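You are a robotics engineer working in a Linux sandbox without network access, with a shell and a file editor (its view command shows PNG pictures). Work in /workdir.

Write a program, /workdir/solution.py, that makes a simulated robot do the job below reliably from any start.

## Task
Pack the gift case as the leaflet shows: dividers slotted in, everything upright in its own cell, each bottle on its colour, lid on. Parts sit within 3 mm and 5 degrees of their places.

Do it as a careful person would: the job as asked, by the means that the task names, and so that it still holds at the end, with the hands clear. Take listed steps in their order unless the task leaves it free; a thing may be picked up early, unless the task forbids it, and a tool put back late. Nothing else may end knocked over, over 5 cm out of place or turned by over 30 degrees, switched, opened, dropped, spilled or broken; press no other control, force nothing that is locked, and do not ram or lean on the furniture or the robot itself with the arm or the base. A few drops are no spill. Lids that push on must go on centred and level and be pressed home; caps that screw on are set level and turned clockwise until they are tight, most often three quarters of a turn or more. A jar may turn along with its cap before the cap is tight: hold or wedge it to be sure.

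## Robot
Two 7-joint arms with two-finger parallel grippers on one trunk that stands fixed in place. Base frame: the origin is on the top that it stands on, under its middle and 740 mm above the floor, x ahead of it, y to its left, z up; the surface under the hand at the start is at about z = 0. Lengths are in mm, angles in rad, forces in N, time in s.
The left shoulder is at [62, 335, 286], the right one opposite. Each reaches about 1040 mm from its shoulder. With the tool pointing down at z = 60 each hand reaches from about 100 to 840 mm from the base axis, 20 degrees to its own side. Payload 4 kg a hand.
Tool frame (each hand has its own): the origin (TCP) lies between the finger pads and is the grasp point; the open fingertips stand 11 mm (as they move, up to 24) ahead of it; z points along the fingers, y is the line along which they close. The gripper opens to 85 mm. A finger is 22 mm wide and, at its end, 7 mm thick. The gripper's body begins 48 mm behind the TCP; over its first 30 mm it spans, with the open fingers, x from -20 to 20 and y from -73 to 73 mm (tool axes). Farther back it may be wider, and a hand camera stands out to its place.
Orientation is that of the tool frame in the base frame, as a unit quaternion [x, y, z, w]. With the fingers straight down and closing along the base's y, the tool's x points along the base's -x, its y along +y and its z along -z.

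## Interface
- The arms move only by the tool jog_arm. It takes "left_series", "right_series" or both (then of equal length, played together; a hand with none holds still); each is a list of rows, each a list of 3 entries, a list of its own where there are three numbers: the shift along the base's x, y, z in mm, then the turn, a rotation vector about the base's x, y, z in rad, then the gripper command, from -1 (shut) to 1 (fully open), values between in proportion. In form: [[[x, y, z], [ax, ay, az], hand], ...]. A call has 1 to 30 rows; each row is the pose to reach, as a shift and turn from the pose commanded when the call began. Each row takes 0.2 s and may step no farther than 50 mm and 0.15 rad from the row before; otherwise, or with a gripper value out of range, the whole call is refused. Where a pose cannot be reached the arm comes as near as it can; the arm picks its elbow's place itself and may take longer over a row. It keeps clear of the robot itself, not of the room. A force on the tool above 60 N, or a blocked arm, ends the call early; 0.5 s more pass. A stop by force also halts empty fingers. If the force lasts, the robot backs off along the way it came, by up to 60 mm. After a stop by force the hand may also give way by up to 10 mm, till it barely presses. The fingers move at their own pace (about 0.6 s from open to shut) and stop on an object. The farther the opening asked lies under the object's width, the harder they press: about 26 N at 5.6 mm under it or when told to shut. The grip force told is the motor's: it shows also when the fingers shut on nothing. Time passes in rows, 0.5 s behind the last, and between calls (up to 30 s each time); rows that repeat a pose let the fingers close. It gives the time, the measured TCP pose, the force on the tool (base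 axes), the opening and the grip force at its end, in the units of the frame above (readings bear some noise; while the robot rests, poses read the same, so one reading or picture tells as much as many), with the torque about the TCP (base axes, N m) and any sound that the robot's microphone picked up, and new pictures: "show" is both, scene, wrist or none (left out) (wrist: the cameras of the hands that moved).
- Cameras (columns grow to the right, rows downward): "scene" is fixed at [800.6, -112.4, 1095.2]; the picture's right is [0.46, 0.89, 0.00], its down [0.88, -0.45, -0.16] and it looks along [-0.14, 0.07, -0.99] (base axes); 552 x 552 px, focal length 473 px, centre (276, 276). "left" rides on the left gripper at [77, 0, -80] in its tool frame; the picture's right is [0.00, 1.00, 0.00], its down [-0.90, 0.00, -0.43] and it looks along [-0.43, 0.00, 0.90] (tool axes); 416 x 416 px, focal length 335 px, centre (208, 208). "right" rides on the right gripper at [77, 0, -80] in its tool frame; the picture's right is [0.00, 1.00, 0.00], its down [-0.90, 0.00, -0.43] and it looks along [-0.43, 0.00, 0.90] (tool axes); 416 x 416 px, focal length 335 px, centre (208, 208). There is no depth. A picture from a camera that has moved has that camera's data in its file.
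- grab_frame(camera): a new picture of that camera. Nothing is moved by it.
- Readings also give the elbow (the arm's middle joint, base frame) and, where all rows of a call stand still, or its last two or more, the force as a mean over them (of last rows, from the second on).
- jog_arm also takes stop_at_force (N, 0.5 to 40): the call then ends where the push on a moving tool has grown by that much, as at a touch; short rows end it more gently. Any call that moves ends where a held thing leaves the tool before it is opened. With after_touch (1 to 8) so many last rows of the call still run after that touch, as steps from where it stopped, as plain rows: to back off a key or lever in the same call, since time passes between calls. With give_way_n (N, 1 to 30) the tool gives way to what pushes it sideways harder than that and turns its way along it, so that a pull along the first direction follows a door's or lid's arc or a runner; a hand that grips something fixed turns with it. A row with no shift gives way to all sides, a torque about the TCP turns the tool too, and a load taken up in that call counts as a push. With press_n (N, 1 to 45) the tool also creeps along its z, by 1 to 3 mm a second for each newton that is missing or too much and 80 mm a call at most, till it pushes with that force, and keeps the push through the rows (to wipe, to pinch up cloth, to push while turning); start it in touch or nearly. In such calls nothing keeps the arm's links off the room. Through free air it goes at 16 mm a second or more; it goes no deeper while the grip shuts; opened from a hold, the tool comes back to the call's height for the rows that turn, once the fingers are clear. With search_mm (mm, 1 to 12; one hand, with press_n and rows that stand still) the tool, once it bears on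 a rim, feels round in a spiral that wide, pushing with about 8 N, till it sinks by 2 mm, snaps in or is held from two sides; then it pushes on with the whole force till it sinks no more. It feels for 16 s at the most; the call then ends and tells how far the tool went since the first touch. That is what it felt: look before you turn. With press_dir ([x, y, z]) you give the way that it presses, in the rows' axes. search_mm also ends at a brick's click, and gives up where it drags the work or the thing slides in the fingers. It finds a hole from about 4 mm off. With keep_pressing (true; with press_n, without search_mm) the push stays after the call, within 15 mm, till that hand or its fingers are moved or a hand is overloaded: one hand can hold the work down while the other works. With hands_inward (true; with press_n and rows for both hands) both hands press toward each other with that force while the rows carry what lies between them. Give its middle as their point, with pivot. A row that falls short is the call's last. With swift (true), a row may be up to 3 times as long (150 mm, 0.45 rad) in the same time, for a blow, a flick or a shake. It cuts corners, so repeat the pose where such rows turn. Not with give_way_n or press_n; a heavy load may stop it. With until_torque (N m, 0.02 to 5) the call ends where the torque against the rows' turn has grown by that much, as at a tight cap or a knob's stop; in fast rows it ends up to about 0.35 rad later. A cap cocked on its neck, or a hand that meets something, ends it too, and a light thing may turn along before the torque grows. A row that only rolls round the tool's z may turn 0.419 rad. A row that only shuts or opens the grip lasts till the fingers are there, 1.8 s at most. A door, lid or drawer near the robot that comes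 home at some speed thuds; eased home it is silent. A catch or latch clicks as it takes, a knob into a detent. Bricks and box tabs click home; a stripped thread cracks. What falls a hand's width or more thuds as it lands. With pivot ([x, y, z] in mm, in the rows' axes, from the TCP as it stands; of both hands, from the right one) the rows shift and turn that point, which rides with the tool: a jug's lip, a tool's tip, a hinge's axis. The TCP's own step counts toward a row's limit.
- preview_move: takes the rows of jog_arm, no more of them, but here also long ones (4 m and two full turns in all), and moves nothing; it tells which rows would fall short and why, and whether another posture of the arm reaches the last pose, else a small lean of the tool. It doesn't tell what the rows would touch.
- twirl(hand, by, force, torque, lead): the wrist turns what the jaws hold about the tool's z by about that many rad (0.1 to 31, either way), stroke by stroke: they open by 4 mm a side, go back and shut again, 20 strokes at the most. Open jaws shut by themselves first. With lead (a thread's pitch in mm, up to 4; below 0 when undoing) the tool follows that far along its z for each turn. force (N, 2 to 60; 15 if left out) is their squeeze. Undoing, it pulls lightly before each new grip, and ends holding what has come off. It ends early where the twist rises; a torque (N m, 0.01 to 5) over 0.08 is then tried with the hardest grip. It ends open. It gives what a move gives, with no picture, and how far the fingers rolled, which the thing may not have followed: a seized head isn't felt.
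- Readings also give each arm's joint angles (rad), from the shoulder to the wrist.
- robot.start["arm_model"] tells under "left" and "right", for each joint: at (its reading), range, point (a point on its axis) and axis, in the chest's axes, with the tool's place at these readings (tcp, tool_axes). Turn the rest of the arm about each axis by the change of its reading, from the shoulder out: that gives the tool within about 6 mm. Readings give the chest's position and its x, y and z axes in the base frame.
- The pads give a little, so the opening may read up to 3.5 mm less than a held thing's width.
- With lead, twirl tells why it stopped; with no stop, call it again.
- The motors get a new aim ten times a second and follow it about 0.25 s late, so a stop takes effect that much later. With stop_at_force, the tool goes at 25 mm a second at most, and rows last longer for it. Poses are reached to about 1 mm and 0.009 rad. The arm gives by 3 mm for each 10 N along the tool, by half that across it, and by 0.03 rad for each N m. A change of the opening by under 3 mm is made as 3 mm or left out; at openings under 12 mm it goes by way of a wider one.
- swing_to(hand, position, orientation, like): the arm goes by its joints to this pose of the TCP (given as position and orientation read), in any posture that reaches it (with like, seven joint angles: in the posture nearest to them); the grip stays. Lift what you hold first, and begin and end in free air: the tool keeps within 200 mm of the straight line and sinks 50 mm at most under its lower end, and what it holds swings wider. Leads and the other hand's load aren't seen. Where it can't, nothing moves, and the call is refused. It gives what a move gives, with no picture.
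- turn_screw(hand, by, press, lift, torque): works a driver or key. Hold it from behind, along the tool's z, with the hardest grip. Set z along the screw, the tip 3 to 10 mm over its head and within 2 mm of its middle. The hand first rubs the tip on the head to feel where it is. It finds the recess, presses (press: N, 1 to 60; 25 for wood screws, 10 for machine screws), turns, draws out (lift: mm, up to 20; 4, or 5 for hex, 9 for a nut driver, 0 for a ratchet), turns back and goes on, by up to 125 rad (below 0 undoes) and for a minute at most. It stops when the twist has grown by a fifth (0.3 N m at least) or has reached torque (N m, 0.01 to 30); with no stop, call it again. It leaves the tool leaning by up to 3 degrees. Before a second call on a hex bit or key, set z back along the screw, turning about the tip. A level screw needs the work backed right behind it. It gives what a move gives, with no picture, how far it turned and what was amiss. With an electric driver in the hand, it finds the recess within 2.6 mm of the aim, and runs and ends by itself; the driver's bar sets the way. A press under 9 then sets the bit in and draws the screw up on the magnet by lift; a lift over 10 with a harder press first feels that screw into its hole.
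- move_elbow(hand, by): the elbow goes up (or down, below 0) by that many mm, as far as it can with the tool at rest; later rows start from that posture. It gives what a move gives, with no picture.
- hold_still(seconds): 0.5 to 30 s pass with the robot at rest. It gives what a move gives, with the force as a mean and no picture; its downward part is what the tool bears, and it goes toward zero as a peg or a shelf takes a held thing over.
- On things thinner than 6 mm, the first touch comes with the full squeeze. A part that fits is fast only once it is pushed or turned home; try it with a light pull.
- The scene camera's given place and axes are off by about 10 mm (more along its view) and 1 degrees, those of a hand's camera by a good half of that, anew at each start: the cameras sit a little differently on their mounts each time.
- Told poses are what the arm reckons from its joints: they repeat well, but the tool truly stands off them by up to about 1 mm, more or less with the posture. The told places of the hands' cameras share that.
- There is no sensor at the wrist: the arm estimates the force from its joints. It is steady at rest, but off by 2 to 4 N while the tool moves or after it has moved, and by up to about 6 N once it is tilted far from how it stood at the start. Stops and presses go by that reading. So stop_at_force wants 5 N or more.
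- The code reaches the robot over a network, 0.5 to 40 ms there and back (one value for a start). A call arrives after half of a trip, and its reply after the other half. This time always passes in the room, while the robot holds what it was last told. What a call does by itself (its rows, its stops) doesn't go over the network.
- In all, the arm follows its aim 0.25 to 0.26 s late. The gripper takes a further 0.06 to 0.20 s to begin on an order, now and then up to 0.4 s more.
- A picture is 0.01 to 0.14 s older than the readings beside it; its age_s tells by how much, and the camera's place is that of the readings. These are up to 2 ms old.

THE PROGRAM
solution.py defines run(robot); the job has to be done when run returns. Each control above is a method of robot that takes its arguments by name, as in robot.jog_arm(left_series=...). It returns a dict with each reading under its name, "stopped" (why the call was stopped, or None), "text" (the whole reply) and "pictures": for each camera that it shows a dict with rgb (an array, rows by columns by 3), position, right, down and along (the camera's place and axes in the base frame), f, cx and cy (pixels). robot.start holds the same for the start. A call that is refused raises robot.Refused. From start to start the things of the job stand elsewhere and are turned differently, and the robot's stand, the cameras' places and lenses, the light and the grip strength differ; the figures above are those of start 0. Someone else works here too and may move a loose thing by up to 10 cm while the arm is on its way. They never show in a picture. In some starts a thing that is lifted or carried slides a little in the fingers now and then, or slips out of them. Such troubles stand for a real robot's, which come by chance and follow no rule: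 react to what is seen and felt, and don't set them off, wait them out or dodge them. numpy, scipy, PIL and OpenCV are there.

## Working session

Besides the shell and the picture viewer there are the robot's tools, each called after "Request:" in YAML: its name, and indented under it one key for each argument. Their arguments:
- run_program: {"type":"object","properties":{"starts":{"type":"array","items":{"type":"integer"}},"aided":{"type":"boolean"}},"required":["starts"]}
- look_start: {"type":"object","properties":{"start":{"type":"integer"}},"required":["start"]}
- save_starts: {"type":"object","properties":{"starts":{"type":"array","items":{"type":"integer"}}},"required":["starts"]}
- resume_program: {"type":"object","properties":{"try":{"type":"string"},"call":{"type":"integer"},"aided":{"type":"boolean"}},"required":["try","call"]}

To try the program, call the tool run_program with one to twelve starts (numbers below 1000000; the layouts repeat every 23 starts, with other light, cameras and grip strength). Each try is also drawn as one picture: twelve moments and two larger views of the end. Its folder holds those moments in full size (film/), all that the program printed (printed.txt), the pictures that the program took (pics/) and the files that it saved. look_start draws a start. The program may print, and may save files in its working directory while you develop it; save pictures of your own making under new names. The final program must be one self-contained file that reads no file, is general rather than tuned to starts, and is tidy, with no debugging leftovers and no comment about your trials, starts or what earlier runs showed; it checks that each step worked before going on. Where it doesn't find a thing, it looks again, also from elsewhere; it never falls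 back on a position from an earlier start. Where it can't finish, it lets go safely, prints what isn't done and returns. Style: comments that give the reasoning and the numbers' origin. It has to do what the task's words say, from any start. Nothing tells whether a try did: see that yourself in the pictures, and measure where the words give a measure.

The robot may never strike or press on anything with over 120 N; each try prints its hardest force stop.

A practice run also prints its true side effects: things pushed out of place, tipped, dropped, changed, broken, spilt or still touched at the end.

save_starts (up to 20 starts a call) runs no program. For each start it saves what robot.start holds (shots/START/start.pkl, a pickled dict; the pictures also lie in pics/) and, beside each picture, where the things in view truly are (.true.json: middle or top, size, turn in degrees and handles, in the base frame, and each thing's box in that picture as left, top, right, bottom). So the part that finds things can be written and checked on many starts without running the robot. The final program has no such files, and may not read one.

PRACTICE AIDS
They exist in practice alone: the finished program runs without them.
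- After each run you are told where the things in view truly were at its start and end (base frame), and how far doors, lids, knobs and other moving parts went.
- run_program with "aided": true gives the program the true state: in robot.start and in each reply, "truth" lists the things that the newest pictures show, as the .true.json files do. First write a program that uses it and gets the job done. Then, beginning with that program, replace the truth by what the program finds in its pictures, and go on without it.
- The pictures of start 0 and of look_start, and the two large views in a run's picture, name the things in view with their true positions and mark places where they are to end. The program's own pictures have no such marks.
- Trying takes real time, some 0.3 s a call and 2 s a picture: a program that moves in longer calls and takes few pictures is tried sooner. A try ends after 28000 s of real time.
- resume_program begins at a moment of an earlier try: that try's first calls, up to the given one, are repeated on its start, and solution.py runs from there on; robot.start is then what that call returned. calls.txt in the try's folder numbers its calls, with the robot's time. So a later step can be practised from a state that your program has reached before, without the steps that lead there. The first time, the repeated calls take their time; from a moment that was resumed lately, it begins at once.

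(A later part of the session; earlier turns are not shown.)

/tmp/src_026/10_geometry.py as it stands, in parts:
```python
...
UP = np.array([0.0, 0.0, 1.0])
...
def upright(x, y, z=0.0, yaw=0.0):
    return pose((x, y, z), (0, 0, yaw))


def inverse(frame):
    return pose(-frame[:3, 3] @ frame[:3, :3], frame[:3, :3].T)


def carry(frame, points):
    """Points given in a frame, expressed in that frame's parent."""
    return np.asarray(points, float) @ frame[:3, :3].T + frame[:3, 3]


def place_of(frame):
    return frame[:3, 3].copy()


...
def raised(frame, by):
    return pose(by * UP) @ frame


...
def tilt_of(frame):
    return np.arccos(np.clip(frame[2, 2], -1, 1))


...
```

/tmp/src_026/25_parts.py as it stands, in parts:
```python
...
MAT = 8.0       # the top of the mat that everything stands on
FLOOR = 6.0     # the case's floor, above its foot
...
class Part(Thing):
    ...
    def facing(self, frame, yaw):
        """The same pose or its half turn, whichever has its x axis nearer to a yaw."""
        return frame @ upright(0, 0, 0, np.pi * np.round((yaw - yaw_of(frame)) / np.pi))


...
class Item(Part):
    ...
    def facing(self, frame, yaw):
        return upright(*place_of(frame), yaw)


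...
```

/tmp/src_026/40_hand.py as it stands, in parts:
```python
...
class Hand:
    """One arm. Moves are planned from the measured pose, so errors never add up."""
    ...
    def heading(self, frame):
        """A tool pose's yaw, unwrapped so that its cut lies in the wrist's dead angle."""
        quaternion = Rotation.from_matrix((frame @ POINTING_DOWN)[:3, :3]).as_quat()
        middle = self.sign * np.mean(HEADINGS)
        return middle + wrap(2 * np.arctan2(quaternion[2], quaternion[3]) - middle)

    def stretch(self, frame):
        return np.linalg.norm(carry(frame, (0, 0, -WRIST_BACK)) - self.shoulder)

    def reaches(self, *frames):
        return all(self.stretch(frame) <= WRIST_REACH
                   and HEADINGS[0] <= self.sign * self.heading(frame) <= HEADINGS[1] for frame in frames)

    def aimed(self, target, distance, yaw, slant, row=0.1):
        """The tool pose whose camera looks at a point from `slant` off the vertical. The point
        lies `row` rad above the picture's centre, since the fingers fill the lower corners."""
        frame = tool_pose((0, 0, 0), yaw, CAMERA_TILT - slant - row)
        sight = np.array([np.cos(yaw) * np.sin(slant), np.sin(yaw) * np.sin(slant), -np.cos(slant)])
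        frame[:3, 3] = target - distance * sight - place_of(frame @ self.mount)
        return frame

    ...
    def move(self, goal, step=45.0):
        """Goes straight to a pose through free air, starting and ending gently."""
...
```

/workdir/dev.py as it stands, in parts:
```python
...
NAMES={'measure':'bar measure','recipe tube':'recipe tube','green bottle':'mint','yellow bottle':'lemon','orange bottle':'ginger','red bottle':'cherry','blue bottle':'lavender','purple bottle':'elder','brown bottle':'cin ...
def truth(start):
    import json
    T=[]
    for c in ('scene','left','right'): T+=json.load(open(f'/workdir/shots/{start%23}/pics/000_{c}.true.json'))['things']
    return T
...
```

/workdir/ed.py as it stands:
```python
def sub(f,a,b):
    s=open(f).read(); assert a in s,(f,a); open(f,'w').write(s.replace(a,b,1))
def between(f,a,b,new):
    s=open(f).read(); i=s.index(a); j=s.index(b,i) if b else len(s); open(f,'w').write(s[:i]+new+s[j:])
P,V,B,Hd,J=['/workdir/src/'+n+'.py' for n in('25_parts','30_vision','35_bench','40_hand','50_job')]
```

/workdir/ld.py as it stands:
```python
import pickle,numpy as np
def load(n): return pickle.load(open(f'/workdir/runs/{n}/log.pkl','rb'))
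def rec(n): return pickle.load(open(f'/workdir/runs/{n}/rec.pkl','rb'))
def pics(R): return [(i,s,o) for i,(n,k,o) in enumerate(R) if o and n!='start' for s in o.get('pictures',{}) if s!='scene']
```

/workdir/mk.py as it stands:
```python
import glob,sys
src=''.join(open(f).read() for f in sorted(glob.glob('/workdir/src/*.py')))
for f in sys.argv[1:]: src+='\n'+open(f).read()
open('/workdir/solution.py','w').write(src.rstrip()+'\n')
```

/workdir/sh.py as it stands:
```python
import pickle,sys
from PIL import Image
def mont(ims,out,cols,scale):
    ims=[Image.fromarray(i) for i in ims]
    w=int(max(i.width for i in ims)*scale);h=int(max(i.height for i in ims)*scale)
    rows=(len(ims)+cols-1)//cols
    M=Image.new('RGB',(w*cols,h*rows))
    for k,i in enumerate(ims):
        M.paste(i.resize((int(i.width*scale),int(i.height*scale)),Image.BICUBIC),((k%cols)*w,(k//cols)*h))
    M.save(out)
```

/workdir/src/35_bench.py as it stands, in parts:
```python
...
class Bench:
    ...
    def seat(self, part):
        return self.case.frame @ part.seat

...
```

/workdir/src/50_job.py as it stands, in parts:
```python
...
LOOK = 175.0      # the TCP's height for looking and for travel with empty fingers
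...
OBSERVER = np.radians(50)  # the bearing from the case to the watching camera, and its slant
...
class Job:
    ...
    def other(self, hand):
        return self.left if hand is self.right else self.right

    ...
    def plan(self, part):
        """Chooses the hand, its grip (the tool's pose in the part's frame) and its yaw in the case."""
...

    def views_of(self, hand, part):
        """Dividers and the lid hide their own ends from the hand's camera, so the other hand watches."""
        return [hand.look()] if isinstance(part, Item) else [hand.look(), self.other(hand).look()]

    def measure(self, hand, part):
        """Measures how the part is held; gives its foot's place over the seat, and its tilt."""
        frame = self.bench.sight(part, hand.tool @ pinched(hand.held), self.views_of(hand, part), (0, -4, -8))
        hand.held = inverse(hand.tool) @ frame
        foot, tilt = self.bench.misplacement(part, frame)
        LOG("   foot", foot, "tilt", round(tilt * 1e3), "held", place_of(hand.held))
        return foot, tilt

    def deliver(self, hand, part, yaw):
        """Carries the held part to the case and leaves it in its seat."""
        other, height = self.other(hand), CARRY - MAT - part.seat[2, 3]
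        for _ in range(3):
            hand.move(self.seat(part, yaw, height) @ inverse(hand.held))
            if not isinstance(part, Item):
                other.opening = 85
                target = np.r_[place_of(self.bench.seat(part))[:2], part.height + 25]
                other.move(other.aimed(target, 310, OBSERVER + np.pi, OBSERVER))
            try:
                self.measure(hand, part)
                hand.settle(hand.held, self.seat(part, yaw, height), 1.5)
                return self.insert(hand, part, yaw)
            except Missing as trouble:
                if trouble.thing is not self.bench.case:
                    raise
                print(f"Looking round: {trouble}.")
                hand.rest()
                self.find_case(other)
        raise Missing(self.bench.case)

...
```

```bash
cd /workdir && awk '/=== pack short divider 1/{n++} n==1' runs/028_start109/log.txt | cut -c1-200 | head -32; python - <<'E'
import pickle,re
R=pickle.load(open('/workdir/runs/028_start109/rec.pkl','rb'))
for i,(n,kw,o) in enumerate(R[:200]):
    if o and 'left_position' in o and 'left_series' in kw and o['left_position'][1]<50 and i>80 and 'show' not in kw: print(i,o['left_position'],o['left_joint angles'],o['left_elbow'],{k:v for k,v in o.items() if k not in('pictures',) and not k.startswith(('left_','right_','chest'))})
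print([ (j['range']) for j in R[0][2]['arm_model']['left']['joints']] if 'joints' in R[0][2]['arm_model']['left'] else R[0][2]['arm_model']['left'])
E
```

```text
=== pack short divider 1
  #107 jog l 245.1 22 [496.5, 314.0, 315.2] F [1.7, 0.8, -0.6] w 85.1  
  #108 jog l 248.1 12 [450.8, 430.2, 340.0] F [0.8, 0.9, 1.2] w 85.1  
  #109 jog r 253.0 22 [552.3, -320.0, 205.5] F [0.0, 1.8, -0.1] w 14.1  
  #110 jog r 256.4 14 [565.9, -434.1, 221.0] F [-0.4, -0.5, -0.7] w 14.1  
  #111 jog r 257.1 1 [565.7, -434.0, 220.7] F [-0.3, -0.4, -0.8] w 14.1 {'show': 'wrist'} 
refit short divider 1 1 [ 609.81 -432.99    8.  ] [ 0.88  0.85  0.13  0.    0.   -0.  ] 0.85 [158] 158
  #112 jog r 258.5 4 [610.0, -433.0, 144.6] F [-1.6, -1.1, 1.2] w 14.1  
  #113 jog r 261.6 12 [609.6, -433.4, 99.1] F [-0.3, -1.4, 1.8] w 14.1 {'stop_at_force': 6} 
  #114 jog r 262.4 1 [609.7, -433.4, 99.4] F [-0.2, -1.4, 1.8] w 14.1 {'show': 'wrist'} 
refit short divider 1 1 [ 609.88 -433.1     8.  ] [-0.11 -0.07 -0.07  0.    0.   -0.  ] 0.95 [159 181] 340
     settle [0.18 0.3  0.  ] [ 0.    0.   -1.62]
  #115 jog r 264.4 7 [609.7, -432.7, 71.9] F [0.7, -0.2, 3.4] w 14.1 {'stop_at_force': 6} 
  #116 jog r 265.9 3 [609.8, -432.6, 71.9] F [0.9, -0.2, 3.5] w 2.7  
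  #117 jog r 268.2 8 [610.0, -433.3, 189.5] F [-0.6, -1.1, -1.2] w 2.7  
  #118 jog r 272.4 18 [524.8, -147.1, 188.3] F [0.8, -2.1, 0.8] w 2.7  
  #119 jog l 277.3 22 [571.0, 78.1, 273.9] F [1.2, -0.1, 1.3] w 85.1  
  #120 jog l 279.7 12 [611.1, -40.1, 251.1] F [-0.4, 0.8, -0.2] w 85.1   left hand out of reach, approached as far as the arm can:row 9 (row 9: joint 4 at its end (1 is at the shoulder); sho
  #121 jog l 280.4 3 [611.8, -38.7, 253.8] F [1.0, -0.4, 0.3] w 85.1   left hand out of reach, approached as far as the arm can:row 1 (row 1: joint 4 at its end (1 is at the shoulder); sho
  #122 jog l 285.4 22 [490.1, 312.4, 318.4] F [1.8, 0.2, 0.5] w 85.1  
  #123 jog l 288.1 11 [449.8, 429.9, 339.7] F [0.0, 0.1, -1.0] w 85.1  
  #124 jog r 292.3 18 [610.5, -432.8, 188.7] F [-0.5, 0.8, 3.2] w 2.7  
  #125 jog r 297.6 23 [609.6, -432.3, 97.5] F [-0.4, -1.1, 2.3] w 2.7 {'stop_at_force': 6} 
     settle [ 0.1  -0.12 -0.6 ] [ 2.82  2.84 -3.04]
  #126 jog r 299.9 18 [610.1, -432.4, 89.5] F [0.5, -0.9, 2.3] w 2.7 {'stop_at_force': 6} stopped in row 9 (right hand): the force on the tool changed by as much as was asked; the 
  #127 jog r 300.8 2 [609.1, -432.4, 97.1] F [0.9, -1.7, -0.6] w 2.7 {'stop_at_force': 6} 
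     settle [ 0.6  -0.02 -0.2 ] [ 2.82  2.84 -3.04]
  #128 jog r 301.9 3 [609.7, -432.7, 97.1] F [-0.1, -2.0, 0.8] w 2.7  
     settle [-0.    0.28 -0.2 ] [ 2.82  2.84 -3.04]
  #129 jog r 306.1 18 [609.9, -432.5, 75.5] F [-0.3, -0.7, 3.1] w 2.7 {'stop_at_force': 6} stopped in row 18 (right hand): the force on the tool changed by as much as was asked; the
  #130 jog r 307.4 3 [609.9, -432.6, 75.5] F [-0.2, -0.7, 2.6] w 14.1  
  #131 jog r 308.6 3 [609.3, -432.2, 105.4] F [1.1, -1.0, -1.1] w 14.1  
81 [616.3, 10.8, 249.6] [0.269, 1.094, -0.159, 0.363, -0.367, 1.854, -1.295] [421.8, 235.9, 479.8] {'stopped': None, 't': 201.2, "left joints allow a turn about the tool's z of": [4.363, -1.745]}
120 [611.1, -40.1, 251.1] [0.372, 1.234, -0.175, 0.031, -0.354, 1.991, -1.361] [432.0, 191.2, 426.1] {'stopped': None, 't': 279.7, 'left hand out of reach, approached as far as the arm can': 'row 9 (row 9: joint 4 at its end (1 is at the shoulder); short by 7.0 mm and 0.035 rad)', "left joints allow a turn about the tool's z of": [4.363, -1.571]}
121 [611.8, -38.7, 253.8] [0.37, 1.234, -0.175, 0.019, -0.356, 2.0, -1.363] [431.9, 191.9, 426.0] {'stopped': None, 't': 280.4, 'left hand out of reach, approached as far as the arm can': 'row 1 (row 1: joint 4 at its end (1 is at the shoulder); short by 8.0 mm and 0.0 rad)', "left joints allow a turn about the tool's z of": [4.363, -1.571]}
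143 [416.5, 20.0, 322.3] [-0.061, 0.309, -0.696, 1.616, -0.19, 1.042, 1.061] [183.1, 343.9, 688.0] {'stopped': None, 't': 325.6, "left joints allow a turn about the tool's z of": [3.142, -4.363]}
145 [556.7, 20.9, 322.3] [0.023, 0.616, -0.607, 1.155, -0.061, 1.243, 1.082] [300.1, 330.9, 631.9] {'stopped': None, 't': 327.9, "left joints allow a turn about the tool's z of": [2.618, -4.538]}
198 [610.9, -40.1, 252.6] [0.37, 1.234, -0.208, 0.03, -0.326, 1.993, -1.367] [432.0, 192.1, 425.8] {'stopped': None, 't': 432.4, 'left hand out of reach, approached as far as the arm can': 'row 9 (row 9: joint 4 at its end (1 is at the shoulder); short by 7.0 mm and 0.035 rad)', "left joints allow a turn about the tool's z of": [4.363, -1.571]}
199 [611.2, -39.4, 254.2] [0.368, 1.236, -0.209, 0.019, -0.328, 2.0, -1.368] [432.1, 192.0, 425.0] {'stopped': None, 't': 433.1, 'left hand out of reach, approached as far as the arm can': 'row 1 (row 1: joint 4 at its end (1 is at the shoulder); short by 8.0 mm and 0.0 rad)', "left joints allow a turn about the tool's z of": [4.363, -1.571]}
{'at': [0.29671, 0.63059, -0.41748, 1.0821, 0.2426, 1.47411, 2.47732], 'range': [[-3.05433, 3.05433], [-2.19911, 2.19911], [-3.05433, 3.05433], [0.03491, 2.53073], [-3.05433, 3.05433], [-2.04204, 2.04204], [-3.05433, 3.05433]], 'point': [[60.0, 330.0, -128.3], [61.6, 335.1, 0.0], [182.1, 305.0, 170.0], [297.0, 263.7, 341.4], [456.6, 130.8, 322.8], [539.5, 65.7, 312.5], [539.4, 65.5, 145.1]], 'axis': [[0.0, 0.0, -1.0], [0.2924, 0.9563, 0.0], [0.5639, -0.1724, 0.8077], [0.5804, 0.7784, -0.2391], [0.7835, -0.6139, -0.0967], [0.6168, 0.7872, 0.0], [0.0, 0.0001, -1.0]], 'slides': [False, False, False, False, False, False, False], 'tcp': [539.4, 65.6, 3.0], 'tool_axes': [[-1.0, 0.0004, 0.0], [0.0004, 1.0, 0.0001],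 [0.0, 0.0001, -1.0]]}
```

```bash
cd /workdir && awk '/=== pack measure/{f=1} /=== pack recipe/{f=0} f' runs/028_start107/log.txt | grep -v settle | cut -c1-210 | sed -n 12,48p; echo; awk '/=== pack cream/{f=1} /=== pack lid/{f=0} f' runs/028_start107/log.txt | grep -v settle | cut -c1-210 | sed -n 12,52p
```

```text
  #240 jog l 544.4 8 [556.9, 273.7, 100.0] F [-0.3, -2.1, -0.1] w 39.7 {'stop_at_force': 6} 
  #241 jog l 545.8 3 [556.8, 273.6, 100.9] F [-0.7, -1.4, 0.5] w 28.8  
  #242 jog l 547.9 8 [556.6, 273.9, 217.5] F [-2.0, -1.1, -0.2] w 28.8  
  #243 jog l 550.4 9 [547.9, 19.0, 217.4] F [-1.1, -1.0, 0.9] w 28.8  
  #244 jog l 551.1 1 [548.0, 19.3, 217.6] F [-1.2, -1.0, 0.7] w 28.8 {'show': 'wrist'} 
sight 11 sup [0.87 0.79] [745 112] dcase [-1.54 -0.83  0.5 ] -3.0 dpart [ 0.15  0.09 -0.06] [-2. -3. -0.]
   foot [  1.27  -1.55 109.95] tilt 4 held [-0.19 -0.02 93.66]
  #245 jog l 555.0 3 [547.1, 18.0, 218.4] F [-1.0, -0.8, 0.1] w 28.8  
  #246 jog l 558.2 13 [546.4, 19.2, 169.5] F [-0.7, -0.3, 1.2] w 28.8 {'stop_at_force': 6} 
  #247 jog l 559.3 3 [546.5, 17.0, 169.4] F [-0.4, -1.6, 0.4] w 28.8  
  #248 jog l 560.5 3 [546.2, 18.5, 170.0] F [-0.8, -0.4, 0.4] w 28.8  
  #249 jog l 561.2 1 [546.3, 18.3, 170.1] F [-0.9, -0.6, 0.3] w 28.8 {'show': 'wrist'} 
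sight 11 sup [0.87 0.79] [681 112] dcase [0.29 0.25 0.39] 0.1 dpart [-0.08 -0.23  0.61] [-1. -0. -0.]
   foot [-0.04  0.38 62.56] tilt 4 held [-0.2  -0.09 93.54]
  #250 jog l 569.4 25 [546.2, 18.0, 145.7] F [-0.7, -0.6, 2.7] w 28.8 {'stop_at_force': 6} 
  #251 jog l 570.2 1 [546.3, 17.9, 146.0] F [-0.7, -0.5, 2.7] w 28.8 {'show': 'wrist'} 
sight 11 sup [0.85 0.76] [632 112] dcase [-0.02 -0.07  0.58] 0.3 dpart [ 0.44 -0.17  0.62] [ -0. -30.  -0.]
   foot [ 1.8  -1.5  38.25] tilt 35 held [-3.05  0.13 93.77]
   BLOCKED
  #252 jog l 574.7 7 [546.1, 17.8, 173.3] F [-2.3, -0.3, 0.6] w 28.8  
  #253 jog l 575.4 1 [546.1, 17.9, 172.8] F [-2.3, -0.3, 0.7] w 28.8 {'show': 'wrist'} 
sight 11 sup [0.87 0.77] [678 112] dcase [ 0.04 -0.15  0.33] -0.2 dpart [-0.27  0.05  0.04] [-0. 32.  0.]
   foot [-0.16  0.6  65.21] tilt 3 held [-0.24 -0.05 93.6 ]
  #254 jog l 578.6 1 [547.2, 18.4, 169.9] F [-2.0, -0.6, 1.5] w 28.8 {'stop_at_force': 6} 
  #255 jog l 579.8 3 [547.3, 18.1, 169.9] F [-0.5, -1.9, 2.1] w 28.8  
  #256 jog l 580.9 3 [546.8, 18.0, 170.2] F [-1.1, -0.9, 1.4] w 28.8  
  #257 jog l 581.6 1 [546.9, 17.9, 170.2] F [-1.2, -0.9, 1.5] w 28.8 {'show': 'wrist'} 
sight 11 sup [0.89 0.78] [679 112] dcase [0.07 0.09 0.48] -0.2 dpart [-0.08 -0.16  0.43] [-0. -2. -0.]
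   foot [-0.21 -0.17 62.56] tilt 5 held [-0.3  -0.05 93.64]
  #258 jog l 589.7 25 [546.5, 18.1, 145.4] F [-1.7, -0.8, 1.7] w 28.8 {'stop_at_force': 6} 
  #259 jog l 590.4 1 [546.6, 18.0, 145.7] F [-1.6, -0.8, 1.7] w 28.8 {'show': 'wrist'} 
sight 11 sup [0.87 0.73] [631 102] dcase [0.02 0.13 0.45] 0.4 dpart [ 0.41 -0.18  0.38] [-0. -8. -0.]
   foot [ 0.6  -0.49 37.7 ] tilt 13 held [-1.36  0.1  94.01]
  #260 jog l 597.1 19 [546.8, 18.1, 108.0] F [-1.3, -1.3, 0.8] w 28.8 {'stop_at_force': 10} 
   down [ 0.7  -0.69 -0.  ]
  #261 jog l 598.7 3 [546.8, 18.1, 108.0] F [-1.4, -1.3, 1.4] w 39.7  
  #262 jog l 600.4 5 [546.8, 17.7, 175.1] F [-1.2, -0.3, 1.0] w 39.7  

  #446 jog l 980.2 3 [472.9, 371.8, 108.8] F [-1.7, -0.9, 1.8] w 26.9  
  #447 jog l 982.3 8 [473.5, 372.2, 225.7] F [-3.7, -2.1, -0.9] w 26.9  
  #448 jog l 987.2 22 [541.5, -34.2, 225.4] F [-0.9, 0.1, 0.6] w 26.9  
  #449 jog l 988.8 5 [547.3, -71.2, 225.5] F [-0.6, -0.7, 0.0] w 26.9  
  #450 jog l 989.5 1 [547.3, -71.0, 226.1] F [-1.7, -0.5, 1.0] w 26.9 {'show': 'wrist'} 
sight 11 sup [0.83 0.77] [306  95] dcase [-0.29 -0.92  0.57] -5.1 dpart [-1.05 -0.47  1.52] [-4. -9. -0.]
   foot [  1.18  -0.34 111.66] tilt 8 held [  0.24  -0.65 100.44]
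  #451 jog l 993.5 3 [546.9, -72.1, 226.0] F [0.0, -1.4, 0.7] w 26.9  
  #452 jog l 996.6 13 [545.7, -72.8, 175.4] F [-1.7, -1.5, 1.1] w 26.9 {'stop_at_force': 6} 
  #453 jog l 997.8 3 [545.9, -71.9, 176.8] F [-2.1, -1.4, 2.4] w 26.9  
  #454 jog l 998.5 1 [545.9, -72.0, 176.9] F [-2.0, -1.4, 2.4] w 26.9 {'show': 'wrist'} 
sight 11 sup [0.82 0.86] [238  97] dcase [0.7  0.32 0.58] 1.0 dpart [-2.35 -0.24  2.72] [ -3. -24.  -0.]
   foot [-0.2   0.56 64.54] tilt 27 held [ 0.62 -0.56 98.37]
  #455 jog l 1002.3 3 [545.7, -73.4, 174.3] F [-0.1, -1.6, 1.4] w 26.9  
  #456 jog l 1003.4 3 [545.4, -73.9, 174.6] F [0.1, -3.2, -0.3] w 26.9  
  #457 jog l 1004.1 1 [545.1, -74.2, 174.5] F [-0.2, -3.2, -0.3] w 26.9 {'show': 'wrist'} 
sight 1 sup [0.84 0.82] [232  96] dcase [-0.33 -0.3   0.87] 1.8 dpart [ 0.53 -0.56  0.34] [-2.  2.  0.]
   foot [ 0.05 -0.03 61.76] tilt 2 held [ 0.6  -0.55 98.81]
  #458 jog l 1009.7 24 [545.1, -74.1, 150.7] F [-2.2, -0.6, 0.9] w 26.9 {'stop_at_force': 6} 
  #459 jog l 1010.5 1 [544.9, -74.0, 150.3] F [-2.1, -0.6, 1.0] w 26.9 {'show': 'wrist'} 
sight 11 sup [0.86 0.81] [189  89] dcase [-0.29  0.22  0.34] 2.6 dpart [ 1.21 -0.42 -0.38] [-4. 39.  0.]
   foot [ 1.38 -1.56 37.3 ] tilt 38 held [ 2.77 -0.36 99.14]
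   BLOCKED
  #460 jog l 1015.1 8 [544.9, -73.7, 179.4] F [-2.3, -3.7, -1.2] w 26.9  
  #461 jog l 1015.8 1 [544.8, -73.7, 178.9] F [-2.3, -3.7, -1.1] w 26.9 {'show': 'wrist'} 
sight 7 sup [0.86 0.81] [240  94] dcase [0.47 0.11 0.65] -3.5 dpart [ 0.79 -0.47 -0.82] [-4. -9. -0.]
   foot [ 0.72 -0.06 64.87] tilt 29 held [  1.21  -0.59 100.12]
  #462 jog l 1018.2 1 [546.8, -72.7, 176.2] F [-2.4, -1.9, 0.1] w 26.9 {'stop_at_force': 6} 
  #463 jog l 1019.4 3 [547.2, -73.0, 176.5] F [-1.6, -1.4, 1.8] w 26.9  
  #464 jog l 1020.5 3 [546.6, -71.9, 176.2] F [-2.3, -2.7, 0.0] w 26.9  
  #465 jog l 1021.2 1 [546.8, -71.9, 176.5] F [-2.3, -2.8, -0.3] w 26.9 {'show': 'wrist'} 
sight 1 sup [0.86 0.85] [234  95] dcase [-0.07 -0.24  0.79] -0.2 dpart [ 0.38 -0.02  0.32] [-2. -3. -0.]
   foot [-0.11  0.17 61.62] tilt 4 held [  0.4   -0.32 100.88]
  #466 jog l 1026.8 24 [546.6, -71.6, 152.6] F [-3.7, -1.8, 2.5] w 26.9 {'stop_at_force': 6} 
  #467 jog l 1027.6 1 [546.7, -71.7, 153.0] F [-3.8, -1.9, 2.6] w 26.9 {'show': 'wrist'} 
sight 11 sup [0.78 0.82] [231  91] dcase [-0.62  0.12 -0.19] 0.4 dpart [-0.12  0.02  1.36] [-1. -2. -0.]
   foot [-0.14 -0.32 39.27] tilt 6 held [ 0.34 -0.23 99.73]
  #468 jog l 1034.7 20 [547.4, -71.8, 114.7] F [-2.0, -1.4, 2.5] w 26.9 {'stop_at_force': 10} 
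   down [-0.23 -1.02  0.97]
  #469 jog l 1036.2 3 [547.4, -72.0, 114.1] F [-1.0, -2.9, 2.2] w 40.0  
  #470 jog l 1037.5 4 [546.7, -71.5, 175.0] F [-2.1, -0.7, 0.3] w 40.0  
```

```bash
cd /workdir && cat > t43.py <<'E'
from dev import *
class Rb: pass
L=Hand(None,'left',{}); 
for X,Y in ((525,-80),(475,-80),(525,-30),(525,120),(475,120)):
  for name,dy,z in (('s1',-67.5,81),('s4',67.5,81),('lid',0,121)):
    out=[]
    for b in (50,55,60,65,70):
        g=L.aimed(np.array([X,Y+dy,z]),310,np.radians(b)+np.pi,np.radians(50))
        out.append((b,round(L.stretch(g)),round(L.heading(g),2)))
    print(X,Y,name,out)
import json
for s in range(23):
    T=truth(s); d={t['name']:t for t in T}
    c=[t for t in T if t['name']=='long divider'][0]
    print(s,c.get('middle'),end='; ')
E
python t43.py
```

```text
525 -80 s1 [(50, 736, np.float64(4.01)), (55, 713, np.float64(4.1)), (60, 690, np.float64(4.19)), (65, 667, np.float64(4.28)), (70, 643, np.float64(4.36))]
525 -80 s4 [(50, 699, np.float64(4.01)), (55, 678, np.float64(4.1)), (60, 657, np.float64(4.19)), (65, 635, np.float64(4.28)), (70, 612, np.float64(4.36))]
525 -80 lid [(50, 729, np.float64(4.01)), (55, 707, np.float64(4.1)), (60, 685, np.float64(4.19)), (65, 663, np.float64(4.28)), (70, 640, np.float64(4.36))]
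475 -80 s1 [(50, 692, np.float64(4.01)), (55, 670, np.float64(4.1)), (60, 647, np.float64(4.19)), (65, 623, np.float64(4.28)), (70, 600, np.float64(4.36))]
475 -80 s4 [(50, 653, np.float64(4.01)), (55, 632, np.float64(4.1)), (60, 611, np.float64(4.19)), (65, 589, np.float64(4.28)), (70, 567, np.float64(4.36))]
475 -80 lid [(50, 685, np.float64(4.01)), (55, 663, np.float64(4.1)), (60, 641, np.float64(4.19)), (65, 619, np.float64(4.28)), (70, 597, np.float64(4.36))]
525 -30 s1 [(50, 720, np.float64(4.01)), (55, 697, np.float64(4.1)), (60, 675, np.float64(4.19)), (65, 652, np.float64(4.28)), (70, 629, np.float64(4.36))]
525 -30 s4 [(50, 692, np.float64(4.01)), (55, 672, np.float64(4.1)), (60, 651, np.float64(4.19)), (65, 630, np.float64(4.28)), (70, 608, np.float64(4.36))]
525 -30 lid [(50, 717, np.float64(4.01)), (55, 696, np.float64(4.1)), (60, 675, np.float64(4.19)), (65, 653, np.float64(4.28)), (70, 631, np.float64(4.36))]
525 120 s1 [(50, 690, np.float64(4.01)), (55, 671, np.float64(4.1)), (60, 650, np.float64(4.19)), (65, 629, np.float64(4.28)), (70, 607, np.float64(4.36))]
525 120 s4 [(50, 691, np.float64(4.01)), (55, 674, np.float64(4.1)), (60, 657, np.float64(4.19)), (65, 638, np.float64(4.28)), (70, 619, np.float64(4.36))]
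525 120 lid [(50, 702, np.float64(4.01)), (55, 684, np.float64(4.1)), (60, 665, np.float64(4.19)), (65, 646, np.float64(4.28)), (70, 626, np.float64(4.36))]
475 120 s1 [(50, 644, np.float64(4.01)), (55, 624, np.float64(4.1)), (60, 604, np.float64(4.19)), (65, 583, np.float64(4.28)), (70, 561, np.float64(4.36))]
475 120 s4 [(50, 645, np.float64(4.01)), (55, 628, np.float64(4.1)), (60, 611, np.float64(4.19)), (65, 593, np.float64(4.28)), (70, 574, np.float64(4.36))]
475 120 lid [(50, 656, np.float64(4.01)), (55, 638, np.float64(4.1)), (60, 620, np.float64(4.19)), (65, 601, np.float64(4.28)), (70, 581, np.float64(4.36))]
0 None; 1 None; 2 None; 3 None; 4 None; 5 None; 6 None; 7 None; 8 None; 9 None; 10 None; 11 None; 12 None; 13 None; 14 None; 15 None; 16 None; 17 None; 18 None; 19 None; 20 None; 21 None; 22 None; 
```

```bash
cd /workdir && python - <<'E'
from ed import *
between(J,'''                other.opening = 85
                target =''','''            try:
                self.measure(hand, part)''','''                self.watch(other, part)
''')
sub(J,'''    def views_of(self, hand, part):''','''    def watch(self, hand, part):
        """Aims a hand's camera at a part's seat; from farther to the left where the arm is too short."""
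        target = np.r_[place_of(self.bench.seat(part))[:2], part.height + 25]
        goals = [hand.aimed(target, 310, OBSERVER + aside + np.pi, OBSERVER) for aside in np.arange(0, 0.6, 0.1)]
        hand.opening = 85
        hand.move(next(filter(hand.reaches, goals), goals[-1]))

    def views_of(self, hand, part):''')
E
python -c "
from dev import *
T=truth(0)
for t in T[:3]+T[-3:]: print(t)"
```

```text
{'name': 'long divider', 'centre': [560.0, -320.0, 36.0], 'size': [227.0, 3.0, 56.0], 'yaw': 90.0, 'tilt': 0, 'foot_top_z': [8.0, 64.0], 'box': [81, 276, 183, 327]}
{'name': 'short divider', 'centre': [660.0, -385.0, 36.0], 'size': [92.0, 3.0, 56.0], 'yaw': 90.0, 'tilt': 0, 'foot_top_z': [8.0, 64.0], 'box': [101, 346, 148, 368]}
{'name': 'short divider', 'centre': [660.0, -255.0, 36.0], 'size': [92.0, 3.0, 56.0], 'yaw': 90.0, 'tilt': 0, 'foot_top_z': [8.0, 64.0], 'box': [158, 318, 201, 340]}
{'name': 'recipe tube', 'centre': [608.0, 398.0, 53.0], 'size': [34.0, 34.0, 90.0], 'yaw': -91.0, 'tilt': 0, 'foot_top_z': [8.0, 98.0]}
{'name': 'bar measure', 'centre': [635.0, 290.0, 51.0], 'size': [36.0, 36.0, 86.0], 'yaw': 90.0, 'tilt': 0, 'foot_top_z': [8.0, 94.0]}
{'name': 'gift case lid', 'centre': [450.0, -320.0, 56.0], 'size': [244.0, 109.0, 96.0], 'yaw': 90.0, 'tilt': 0, 'foot_top_z': [8.0, 104.0], 'box': [0, 107, 221, 214]}
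```

```bash
cd /workdir && cat > t44.py <<'E'
from dev import *
class Rb: start={}
for s in range(23):
    T=truth(s); j=Job(Rb); b=j.bench
    def find(key): 
        out=[]
        for t in T:
            if key in t['name'] and not any(np.allclose(t['centre'],o['centre']) for o in out): out.append(t)
        return out
    X,Y=find('long divider')[0]['centre'][:2]
    b.case.frame=upright(X-35,Y+290,MAT,np.pi/2)
    sh=find('short divider'); miss=[]
    for p in b.parts:
        if isinstance(p,ShortDivider): t=sh.pop() if sh else None
        else: t=(find(NAMES[p.name]) or [None])[0]
        if t is None: miss.append(p.name); continue
        p.frame=upright(*t['centre'][:2],MAT,np.radians(t['yaw']))
    out=[]
    for p in b.parts:
        if p.frame is not None:
            try:
                h,g,yaw=j.plan(p)
                lean=np.pi-tilt_of(g)
                at=p.frame@g
                first=at.copy(); first[:3,3]=first[0,3]-45*isinstance(p,Divider),first[1,3],LOOK+p.half[0]
                seat=j.seat(p,yaw)@inverse(inverse(at)@p.facing(p.frame,h.heading(at)))
                mx=max(h.stretch(f) for f in (at,first,raised(at,117),seat,raised(seat,115)))
                tag=f'{h.side[0]}{mx:.0f}'+(f'/{lean:.1f}' if lean>.01 else '')
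                if not isinstance(p,Item):
                    o=j.other(h); tg=np.r_[place_of(b.seat(p))[:2],p.height+25]
                    k=[o.reaches(o.aimed(tg,310,OBSERVER+a+np.pi,OBSERVER)) for a in np.arange(0,.6,.1)].index(True); tag+='*'*k
                out.append(tag)
            except Trouble as e: out.append('XXX')
        p.packed=True
    circ=[sum(h.reaches(h.aimed(carry(b.case.frame,FLOOR*UP),290,h.sign*q*np.pi/2,.36)) for q in range(4)) for h in j.hands]
    print(s,X,Y,circ,*out,miss)
E
python t44.py
```

```text
0 560.0 -320.0 [4, 4] r595 r593 r590 r640 r637 l655 l624 l660 l601 r571 l682 l628 l658 l684 l712 r621 []
1 560.0 -270.0 [4, 4] r622 r602 r610 r648 r663 l629 l596 l684 l576 l682 l650 l592 l685 r629 l681 r647 []
2 560.0 -270.0 [4, 4] r622 r602 r610 r648 r663 l682 l596 l556 l576 l711 l650 l718 l628 r629 l681 r647 []
3 560.0 -270.0 [4, 4] r622 r602 r610 r648 r663 l629 l610 l556 l576 r595 l685 l592 l611 l655 l681 r647 []
4 560.0 -270.0 [4, 4] r622 r602 r610 r648 r663 l629 l610 l688 l576 l661 l650 l592 l611 l655 l681 r647 []
5 560.0 -270.0 [4, 4] r622 r602 r610 r648 r663 l629 l596 l677 l576 l702/0.1 l650 l592 l611 l655 l681 r647 []
6 560.0 -370.0 [4, 4] r571 r589* r596 r636 r643 l684 l655 l635 l629 r681 l717 l637 l661 r587 l715/0.1 r598* []
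7 560.0 -220.0 [4, 4] r652 r615 r639 r666 r696 l624 l571 l538 l554 l716 l620 l664 l686 l629 l653 r675 []
8 560.0 -270.0 [4, 4] r622 r602 r610 r648 r663 l629 l596 l605 l576 r704/0.1 l650 l611 l682 r629 l681 r647 []
9 510.0 -320.0 [4, 4] r557 r548 r545 r593 r597 l619 l590 l596 l565 r707 l651 l574 l597 r635 l679 r584 []
10 560.0 -370.0 [4, 4] r571 r589* r596 r636 r643 l684 l655 l603 l629 r663 l717 l692 l671 r701 l715/0.1 r598* []
11 510.0 -220.0 [4, 4] r618 r576 r603 r633 r664 l566 l534 l559 l515 l650 l586 l533 l679 r720 l621 r642 []
12 560.0 -270.0 [4, 4] r622 r602 r610 r648 r663 l629 l596 l669 l578 r595 l650 l718 l611 r656 l681 r647 []
13 560.0 -270.0 [4, 4] r622 r602 r610 r648 r663 l629 l596 l648 l576 l623 l650 l592 l683 l655 l681 r647 []
14 560.0 -320.0 [4, 4] r595 r593 r590 r640 r637 l655 l624 l650 l601 l678 l682 l720/0.1 l689 r635 l712 r621 []
15 560.0 -270.0 [4, 4] r622 r602 r610 r648 r663 l629 l596 l640 l576 r713 l650 l643 l676 r629 l681 r647 []
16 560.0 -270.0 [4, 4] r622 r602 r610 r648 r663 l673 l596 l556 l576 r688 l650 l592 l628 l699/0.1 l681 r647 []
17 560.0 -370.0 [4, 4] r571 r589* r596 r636 r643 l684 l655 l603 l629 r668 r715 l637 l675 r717/0.1 l715/0.1 r598* []
18 510.0 -170.0 [4, 4] r652 r606 r636 r668 r700 l636 l538 l647 l496 l604 l561 l519 l573 r650 l589 r675 []
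19 560.0 -270.0 [4, 4] r622 r602 r610 r648 r663 l629 l596 l678 l576 r684 l650 l705 l645 r629 l681 r647 []
20 560.0 -270.0 [4, 4] r622 r602 r610 r648 r663 l629 l596 l556 l576 l698 l650 l683 l661 r629 l681 r647 []
21 560.0 -270.0 [4, 4] r622 r602 r610 r648 r663 l629 l596 l661 l576 r695/0.1 l650 l668 l611 l655 l681 r647 []
22 510.0 -320.0 [4, 4] r557 r548 r545 r593 r597 l632 l590 l613 l565 r616 l651 l574 l597 r697 l679 r584 []
```

```bash
cd /workdir && python mk.py devwrap.py && python -c "import ast;ast.parse(open('solution.py').read())"
```

```text
(no output)
```

Request:
run_program:
  starts: [121,125,132,110,126,124,115,114]

```text
start 121: the program ran to its end; ended at 1215 s after 585 calls; force stops 0; side effects: none; picture: runs/029_start121/film.png
truly, at the start (base frame, mm): long divider middle [560.0, -370.0, 36.0], turned 90.0 degrees; short divider middle [660.0, -435.0, 36.0], turned 90.0 degrees; short divider middle [660.0, -305.0, 36.0], turned 90.0 degrees; short divider middle [610.0, -435.0, 36.0], turned 90.0 degrees; short divider middle [610.0, -305.0, 36.0], turned 90.0 degrees; cherry gift bottle middle [696.0, 235.0, 55.0], turned -12.0 degrees; ginger gift bottle middle [626.0, -47.0, 55.0], turned 9.0 degrees; lemon gift bottle middle [453.0, 260.0, 55.0], turned 20.0 degrees; mint gift bottle middle [646.0, 333.0, 55.0], turned 6.0 degrees; vanilla gift bottle middle [570.0, 215.0, 55.0], turned 161.0 degrees; cinnamon gift bottle middle [430.0, -30.0, 55.0], turned -101.0 degrees; elderberry gift bottle middle [635.0, 170.0, 55.0], turned 56.0 degrees; lavender gift bottle middle [391.0, 64.0, 55.0], turned -5.0 degrees; recipe tube middle [510.0, 334.0, 53.0], turned -107.0 degrees; bar measure middle [635.0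, 240.0, 51.0], turned 90.0 degrees; gift case lid middle [450.0, -370.0, 56.0], turned 90.0 degrees
truly, at the end (base frame, mm): gift case lid middle [526.0, -80.0, 84.0], turned 90.0 degrees; cheesecloth middle [270.0, -509.0, 28.0], its own corners [[286.0, -491.0, 9.0], [327.0, -401.0, 5.0], [294.0, -574.0, 30.0], [230.0, -657.0, 1.0]], 21% lying open
Starting over with the long divider: it slipped out of the fingers.
The case is packed and closed.

start 125: the program ran to its end; ended at 1107 s after 528 calls; force stops 0; side effects: none; picture: runs/029_start125/film.png
truly, at the start (base frame, mm): long divider middle [560.0, -370.0, 36.0], turned 90.0 degrees; short divider middle [660.0, -435.0, 36.0], turned 90.0 degrees; short divider middle [660.0, -305.0, 36.0], turned 90.0 degrees; short divider middle [610.0, -435.0, 36.0], turned 90.0 degrees; short divider middle [610.0, -305.0, 36.0], turned 90.0 degrees; cherry gift bottle middle [545.0, 170.0, 55.0], turned 100.0 degrees; ginger gift bottle middle [624.0, -88.0, 55.0], turned 109.0 degrees; lemon gift bottle middle [395.0, 192.0, 55.0], turned -116.0 degrees; mint gift bottle middle [606.0, 344.0, 55.0], turned -144.0 degrees; vanilla gift bottle middle [618.0, 234.0, 55.0], turned 107.0 degrees; cinnamon gift bottle middle [569.0, 79.0, 55.0], turned 20.0 degrees; elderberry gift bottle middle [661.0, 166.0, 55.0], turned 174.0 degrees; lavender gift bottle middle [657.0, 86.0, 55.0], turned 12.0 degrees; recipe tube middle [480.0, 311.0, 53.0], turned 47.0 degrees; bar measure middle [682.0, 242.0, 51.0], turned 39.0 degrees; gift case lid middle [450.0, -370.0, 56.0], turned 90.0 degrees
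truly, at the end (base frame, mm): gift case lid middle [526.0, -80.0, 84.0], turned 90.0 degrees; tape dispenser middle [550.0, 550.0, 196.0], turned -90.0 degrees; cheesecloth middle [270.0, -509.0, 28.0], its own corners [[286.0, -491.0, 9.0], [327.0, -401.0, 5.0], [294.0, -574.0, 30.0], [230.0, -657.0, 1.0]], 21% lying open
Starting over with the lid: it slipped out of the fingers.
The case is packed and closed.

start 132: the program ran to its end; ended at 2550 s after 1499 calls; force stops 0; side effects: none; picture: runs/029_start132/film.png
truly, at the start (base frame, mm): long divider middle [560.0, -370.0, 36.0], turned 90.0 degrees; short divider middle [660.0, -435.0, 36.0], turned 90.0 degrees; short divider middle [660.0, -305.0, 36.0], turned 90.0 degrees; short divider middle [610.0, -435.0, 36.0], turned 90.0 degrees; short divider middle [610.0, -305.0, 36.0], turned 90.0 degrees; cherry gift bottle middle [498.0, 174.0, 55.0], turned 16.0 degrees; ginger gift bottle middle [639.0, -108.0, 55.0], turned -33.0 degrees; lemon gift bottle middle [389.0, 226.0, 55.0], turned 174.0 degrees; mint gift bottle middle [466.0, 339.0, 55.0], turned -45.0 degrees; vanilla gift bottle middle [669.0, 286.0, 55.0], turned 39.0 degrees; cinnamon gift bottle middle [678.0, -12.0, 55.0], turned 25.0 degrees; elderberry gift bottle middle [670.0, 179.0, 55.0], turned 100.0 degrees; lavender gift bottle middle [413.0, 59.0, 55.0], turned -83.0 degrees; recipe tube middle [578.0, 331.0, 53.0], turned 146.0 degrees; bar measure middle [605.0, 242.0, 51.0], turned 100.0 degrees; gift case lid middle [450.0, -370.0, 56.0], turned 90.0 degrees
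truly, at the end (base frame, mm): long divider middle [525.0, -80.0, 42.0], turned 90.0 degrees; short divider middle [525.0, -148.0, 42.0], turned 180.0 degrees; short divider middle [525.0, -102.0, 42.0], turned -180.0 degrees; short divider middle [525.0, -57.0, 42.0], turned 180.0 degrees; short divider middle [525.0, -12.0, 42.0], turned 180.0 degrees; cherry gift bottle middle [498.0, 174.0, 55.0], turned 18.0 degrees; ginger gift bottle middle [502.0, -123.0, 61.0], turned -47.0 degrees; lemon gift bottle middle [502.0, -34.0, 61.0], turned -141.0 degrees; mint gift bottle middle [502.0, 11.0, 61.0], turned 1.0 degrees; vanilla gift bottle middle [669.0, 286.0, 55.0], turned 39.0 degrees; cinnamon gift bottle middle [678.0, -12.0, 55.0], turned 25.0 degrees; elderberry gift bottle middle [670.0, 179.0, 55.0], turned 100.0 degrees; lavender gift bottle middle [413.0, 59.0, 55.0], turned -83.0 degrees; recipe tube middle [503.0, -80.0, 59.0], turned 172.0 degrees; bar measure middle [548.0, -80.0, 57.0], turned 96.0 degrees; gift case lid middle [450.0, -370.0, 56.0], turned 90.0 degrees
Starting over with the short divider 2: the short divider 2 does not go home.
Looking round: the case is not where it was last seen.
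Looking round: the case is not where it was last seen.
Looking round: the case is not where it was last seen.
Starting over with the measure: the case is not where it was last seen.
Looking round: the case is not where it was last seen.
Looking round: the case is not where it was last seen.
Looking round: the case is not where it was last seen.
Looking round: the case is not where it was last seen.
Starting over with the red bottle: the case is not where it was last seen.
Looking round: the case is not where it was last seen.
Looking round: the case is not where it was last seen.
Looking round: the case is not where it was last seen.
Starting over with the red bottle: the case is not where it was last seen.
Looking round: the case is not where it was last seen.
Looking round: the case is not where it was last seen.
Looking round: the case is not where it was last seen.
Starting over with the red bottle: the case is not where it was last seen.
Looking round: the case is not where it was last seen.
Looking round: the case is not where it was last seen.
Looking round: the case is not where it was last seen.
Starting over with the red bottle: the case is not where it was last seen.
Looking round: the case is not where it was last seen.
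Looking round: the case is not where it was last seen.
Looking round: the case is not where it was last seen.
Starting over with the red bottle: the case is not where it was last seen.
Looking round: the case is not where it was last seen.
Looking round: the case is not where it was last seen.
Looking round: the case is not where it was last seen.
Starting over with the red bottle: the case is not where it was last seen.
Looking round: the case is not where it was last seen.
Looking round: the case is not where it was last seen.
Looking round: the case is not where it was last seen.
Starting over with the red bottle: the case is not where it was last seen.
Stopped: the red bottle could not be packed.
Not done: red bottle, blue bottle, purple bottle, brown bottle, cream bottle, lid.

start 110: the program ran to its end; ended at 1071 s after 523 calls; force stops 0; side effects: none; picture: runs/029_start110/film.png
truly, at the start (base frame, mm): long divider middle [510.0, -170.0, 36.0], turned 90.0 degrees; short divider middle [610.0, -235.0, 36.0], turned 90.0 degrees; short divider middle [610.0, -105.0, 36.0], turned 90.0 degrees; short divider middle [560.0, -235.0, 36.0], turned 90.0 degrees; short divider middle [560.0, -105.0, 36.0], turned 90.0 degrees; cherry gift bottle middle [562.0, 379.0, 55.0], turned -136.0 degrees; ginger gift bottle middle [602.0, 232.0, 55.0], turned 157.0 degrees; lemon gift bottle middle [388.0, 520.0, 55.0], turned 106.0 degrees; mint gift bottle middle [628.0, 525.0, 55.0], turned 56.0 degrees; vanilla gift bottle middle [461.0, 473.0, 55.0], turned -3.0 degrees; cinnamon gift bottle middle [348.0, 107.0, 55.0], turned -135.0 degrees; elderberry gift bottle middle [565.0, 451.0, 55.0], turned 79.0 degrees; lavender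 gift bottle middle [335.0, 250.0, 55.0], turned -95.0 degrees; recipe tube middle [495.0, 540.0, 53.0], turned -87.0 degrees; bar measure middle [647.0, 401.0, 51.0], turned -75.0 degrees; gift case lid middle [400.0, -170.0, 56.0], turned 90.0 degrees
truly, at the end (base frame, mm): gift case lid middle [476.0, 120.0, 84.0], turned 90.0 degrees; tape dispenser middle [500.0, 750.0, 196.0], turned -90.0 degrees; cheesecloth middle [220.0, -309.0, 28.0], its own corners [[236.0, -290.0, 9.0], [277.0, -201.0, 5.0], [244.0, -373.0, 30.0], [180.0, -457.0, 1.0]], 21% lying open; gift case middle [475.0, 120.0, 33.0], turned 90.0 degrees
Starting over with the green bottle: it slipped out of the fingers.
The case is packed and closed.

start 126: the program ran to its end; ended at 1017 s after 478 calls; force stops 0; side effects: none; picture: runs/029_start126/film.png
truly, at the start (base frame, mm): long divider middle [510.0, -220.0, 36.0], turned 90.0 degrees; short divider middle [610.0, -285.0, 36.0], turned 90.0 degrees; short divider middle [610.0, -155.0, 36.0], turned 90.0 degrees; short divider middle [560.0, -285.0, 36.0], turned 90.0 degrees; short divider middle [560.0, -155.0, 36.0], turned 90.0 degrees; cherry gift bottle middle [495.0, 320.0, 55.0], turned 100.0 degrees; ginger gift bottle middle [638.0, 167.0, 55.0], turned 120.0 degrees; lemon gift bottle middle [378.0, 369.0, 55.0], turned -158.0 degrees; mint gift bottle middle [541.0, 480.0, 55.0], turned -56.0 degrees; vanilla gift bottle middle [628.0, 390.0, 55.0], turned 37.0 degrees; cinnamon gift bottle middle [349.0, 276.0, 55.0], turned 107.0 degrees; elderberry gift bottle middle [608.0, 18.0, 55.0], turned 145.0 degrees; lavender gift bottle middle [373.0, 135.0, 55.0], turned 22.0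 degrees; recipe tube middle [427.0, 470.0, 53.0], turned 154.0 degrees; bar measure middle [554.0, 392.0, 51.0], turned -176.0 degrees; gift case lid middle [400.0, -220.0, 56.0], turned 90.0 degrees
truly, at the end (base frame, mm): gift case lid middle [476.0, 71.0, 84.0], turned 90.0 degrees; tape dispenser middle [500.0, 700.0, 196.0], turned -90.0 degrees; cheesecloth middle [220.0, -359.0, 28.0], its own corners [[236.0, -340.0, 9.0], [277.0, -251.0, 5.0], [244.0, -423.0, 30.0], [180.0, -507.0, 1.0]], 21% lying open
The case is packed and closed.

start 124: the program ran to its end; ended at 1551 s after 736 calls; force stops 0; side effects: none; picture: runs/029_start124/film.png
truly, at the start (base frame, mm): long divider middle [510.0, -320.0, 36.0], turned 90.0 degrees; short divider middle [610.0, -385.0, 36.0], turned 90.0 degrees; short divider middle [610.0, -255.0, 36.0], turned 90.0 degrees; short divider middle [560.0, -385.0, 36.0], turned 90.0 degrees; short divider middle [560.0, -255.0, 36.0], turned 90.0 degrees; cherry gift bottle middle [646.0, 289.0, 55.0], turned -139.0 degrees; ginger gift bottle middle [633.0, -1.0, 55.0], turned -159.0 degrees; lemon gift bottle middle [345.0, 244.0, 55.0], turned -158.0 degrees; mint gift bottle middle [602.0, 362.0, 55.0], turned 157.0 degrees; vanilla gift bottle middle [495.0, 290.0, 55.0], turned 111.0 degrees; cinnamon gift bottle middle [347.0, 174.0, 55.0], turned -72.0 degrees; elderberry gift bottle middle [565.0, 293.0, 55.0], turned -155.0 degrees; lavender gift bottle middle [340.0, -59.0, 55.0], turned -108.0 degrees; recipe tube middle [451.0, 374.0, 53.0], turned -179.0 degrees; bar measure middle [428.0, 299.0, 51.0], turned 69.0 degrees; gift case lid middle [400.0, -320.0,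 56.0], turned 90.0 degrees
truly, at the end (base frame, mm): gift case lid middle [476.0, -29.0, 84.0], turned 90.0 degrees; cheesecloth middle [220.0, -459.0, 28.0], its own corners [[236.0, -440.0, 9.0], [277.0, -351.0, 5.0], [244.0, -523.0, 30.0], [180.0, -607.0, 1.0]], 21% lying open
Starting over with the short divider 3: it slipped out of the fingers.
Starting over with the short divider 4: it slipped out of the fingers.
Starting over with the cream bottle: it slipped out of the fingers.
The case is packed and closed.

start 115: the program ran to its end; ended at 1172 s after 600 calls; force stops 0; side effects: none; picture: runs/029_start115/film.png
truly, at the start (base frame, mm): long divider middle [560.0, -320.0, 36.0], turned 90.0 degrees; short divider middle [660.0, -385.0, 36.0], turned 90.0 degrees; short divider middle [660.0, -255.0, 36.0], turned 90.0 degrees; short divider middle [610.0, -385.0, 36.0], turned 90.0 degrees; short divider middle [610.0, -255.0, 36.0], turned 90.0 degrees; cherry gift bottle middle [558.0, 254.0, 55.0], turned 67.0 degrees; ginger gift bottle middle [429.0, -22.0, 55.0], turned 122.0 degrees; lemon gift bottle middle [448.0, 366.0, 55.0], turned -41.0 degrees; mint gift bottle middle [673.0, 348.0, 55.0], turned -170.0 degrees; vanilla gift bottle middle [528.0, 339.0, 55.0], turned -38.0 degrees; cinnamon gift bottle middle [646.0, 80.0, 55.0], turned -148.0 degrees; elderberry gift bottle middle [663.0, 236.0, 55.0], turned 177.0 degrees; lavender gift bottle middle [610.0, 156.0, 55.0], turned -48.0 degrees; recipe tube middle [608.0, 398.0, 53.0], turned -91.0 degrees; bar measure middle [635.0, 290.0, 51.0], turned 90.0 degrees; gift case lid middle [450.0, -320.0, 56.0], turned 90.0 degrees
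truly, at the end (base frame, mm): gift case lid middle [526.0, -30.0, 84.0], turned 90.0 degrees; tape dispenser middle [550.0, 600.0, 196.0], turned -90.0 degrees; cheesecloth middle [270.0, -459.0, 28.0], its own corners [[286.0, -441.0, 9.0], [327.0, -351.0, 5.0], [294.0, -524.0, 30.0], [230.0, -607.0, 1.0]], 21% lying open
Starting over with the short divider 2: it slipped out of the fingers.
Starting over with the cream bottle: it slipped out of the fingers.
The case is packed and closed.

start 114: the program ran to its end; ended at 1006 s after 490 calls; force stops 0; side effects: none; picture: runs/029_start114/film.png
truly, at the start (base frame, mm): long divider middle [510.0, -320.0, 36.0], turned 90.0 degrees; short divider middle [610.0, -385.0, 36.0], turned 90.0 degrees; short divider middle [610.0, -255.0, 36.0], turned 90.0 degrees; short divider middle [560.0, -385.0, 36.0], turned 90.0 degrees; short divider middle [560.0, -255.0, 36.0], turned 90.0 degrees; cherry gift bottle middle [495.0, 220.0, 55.0], turned 100.0 degrees; ginger gift bottle middle [360.0, 143.0, 55.0], turned 136.0 degrees; lemon gift bottle middle [330.0, 276.0, 55.0], turned -156.0 degrees; mint gift bottle middle [620.0, 382.0, 55.0], turned -89.0 degrees; vanilla gift bottle middle [544.0, 289.0, 55.0], turned 73.0 degrees; cinnamon gift bottle middle [593.0, 42.0, 55.0], turned 178.0 degrees; elderberry gift bottle middle [585.0, 220.0, 55.0], turned 56.0 degrees; lavender gift bottle middle [368.0, 81.0, 55.0], turned 177.0 degrees; recipe tube middle [441.0, 376.0, 53.0], turned -59.0 degrees; bar measure middle [645.0, 309.0, 51.0], turned 90.0 degrees; gift case lid middle [400.0, -320.0, 56.0], turned 90.0 degrees
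truly, at the end (base frame, mm): gift case lid middle [475.0, -30.0, 84.0], turned -90.0 degrees; cheesecloth middle [220.0, -459.0, 28.0], its own corners [[236.0, -440.0, 9.0], [277.0, -351.0, 5.0], [244.0, -523.0, 30.0], [180.0, -607.0, 1.0]], 21% lying open
The case is packed and closed.
```

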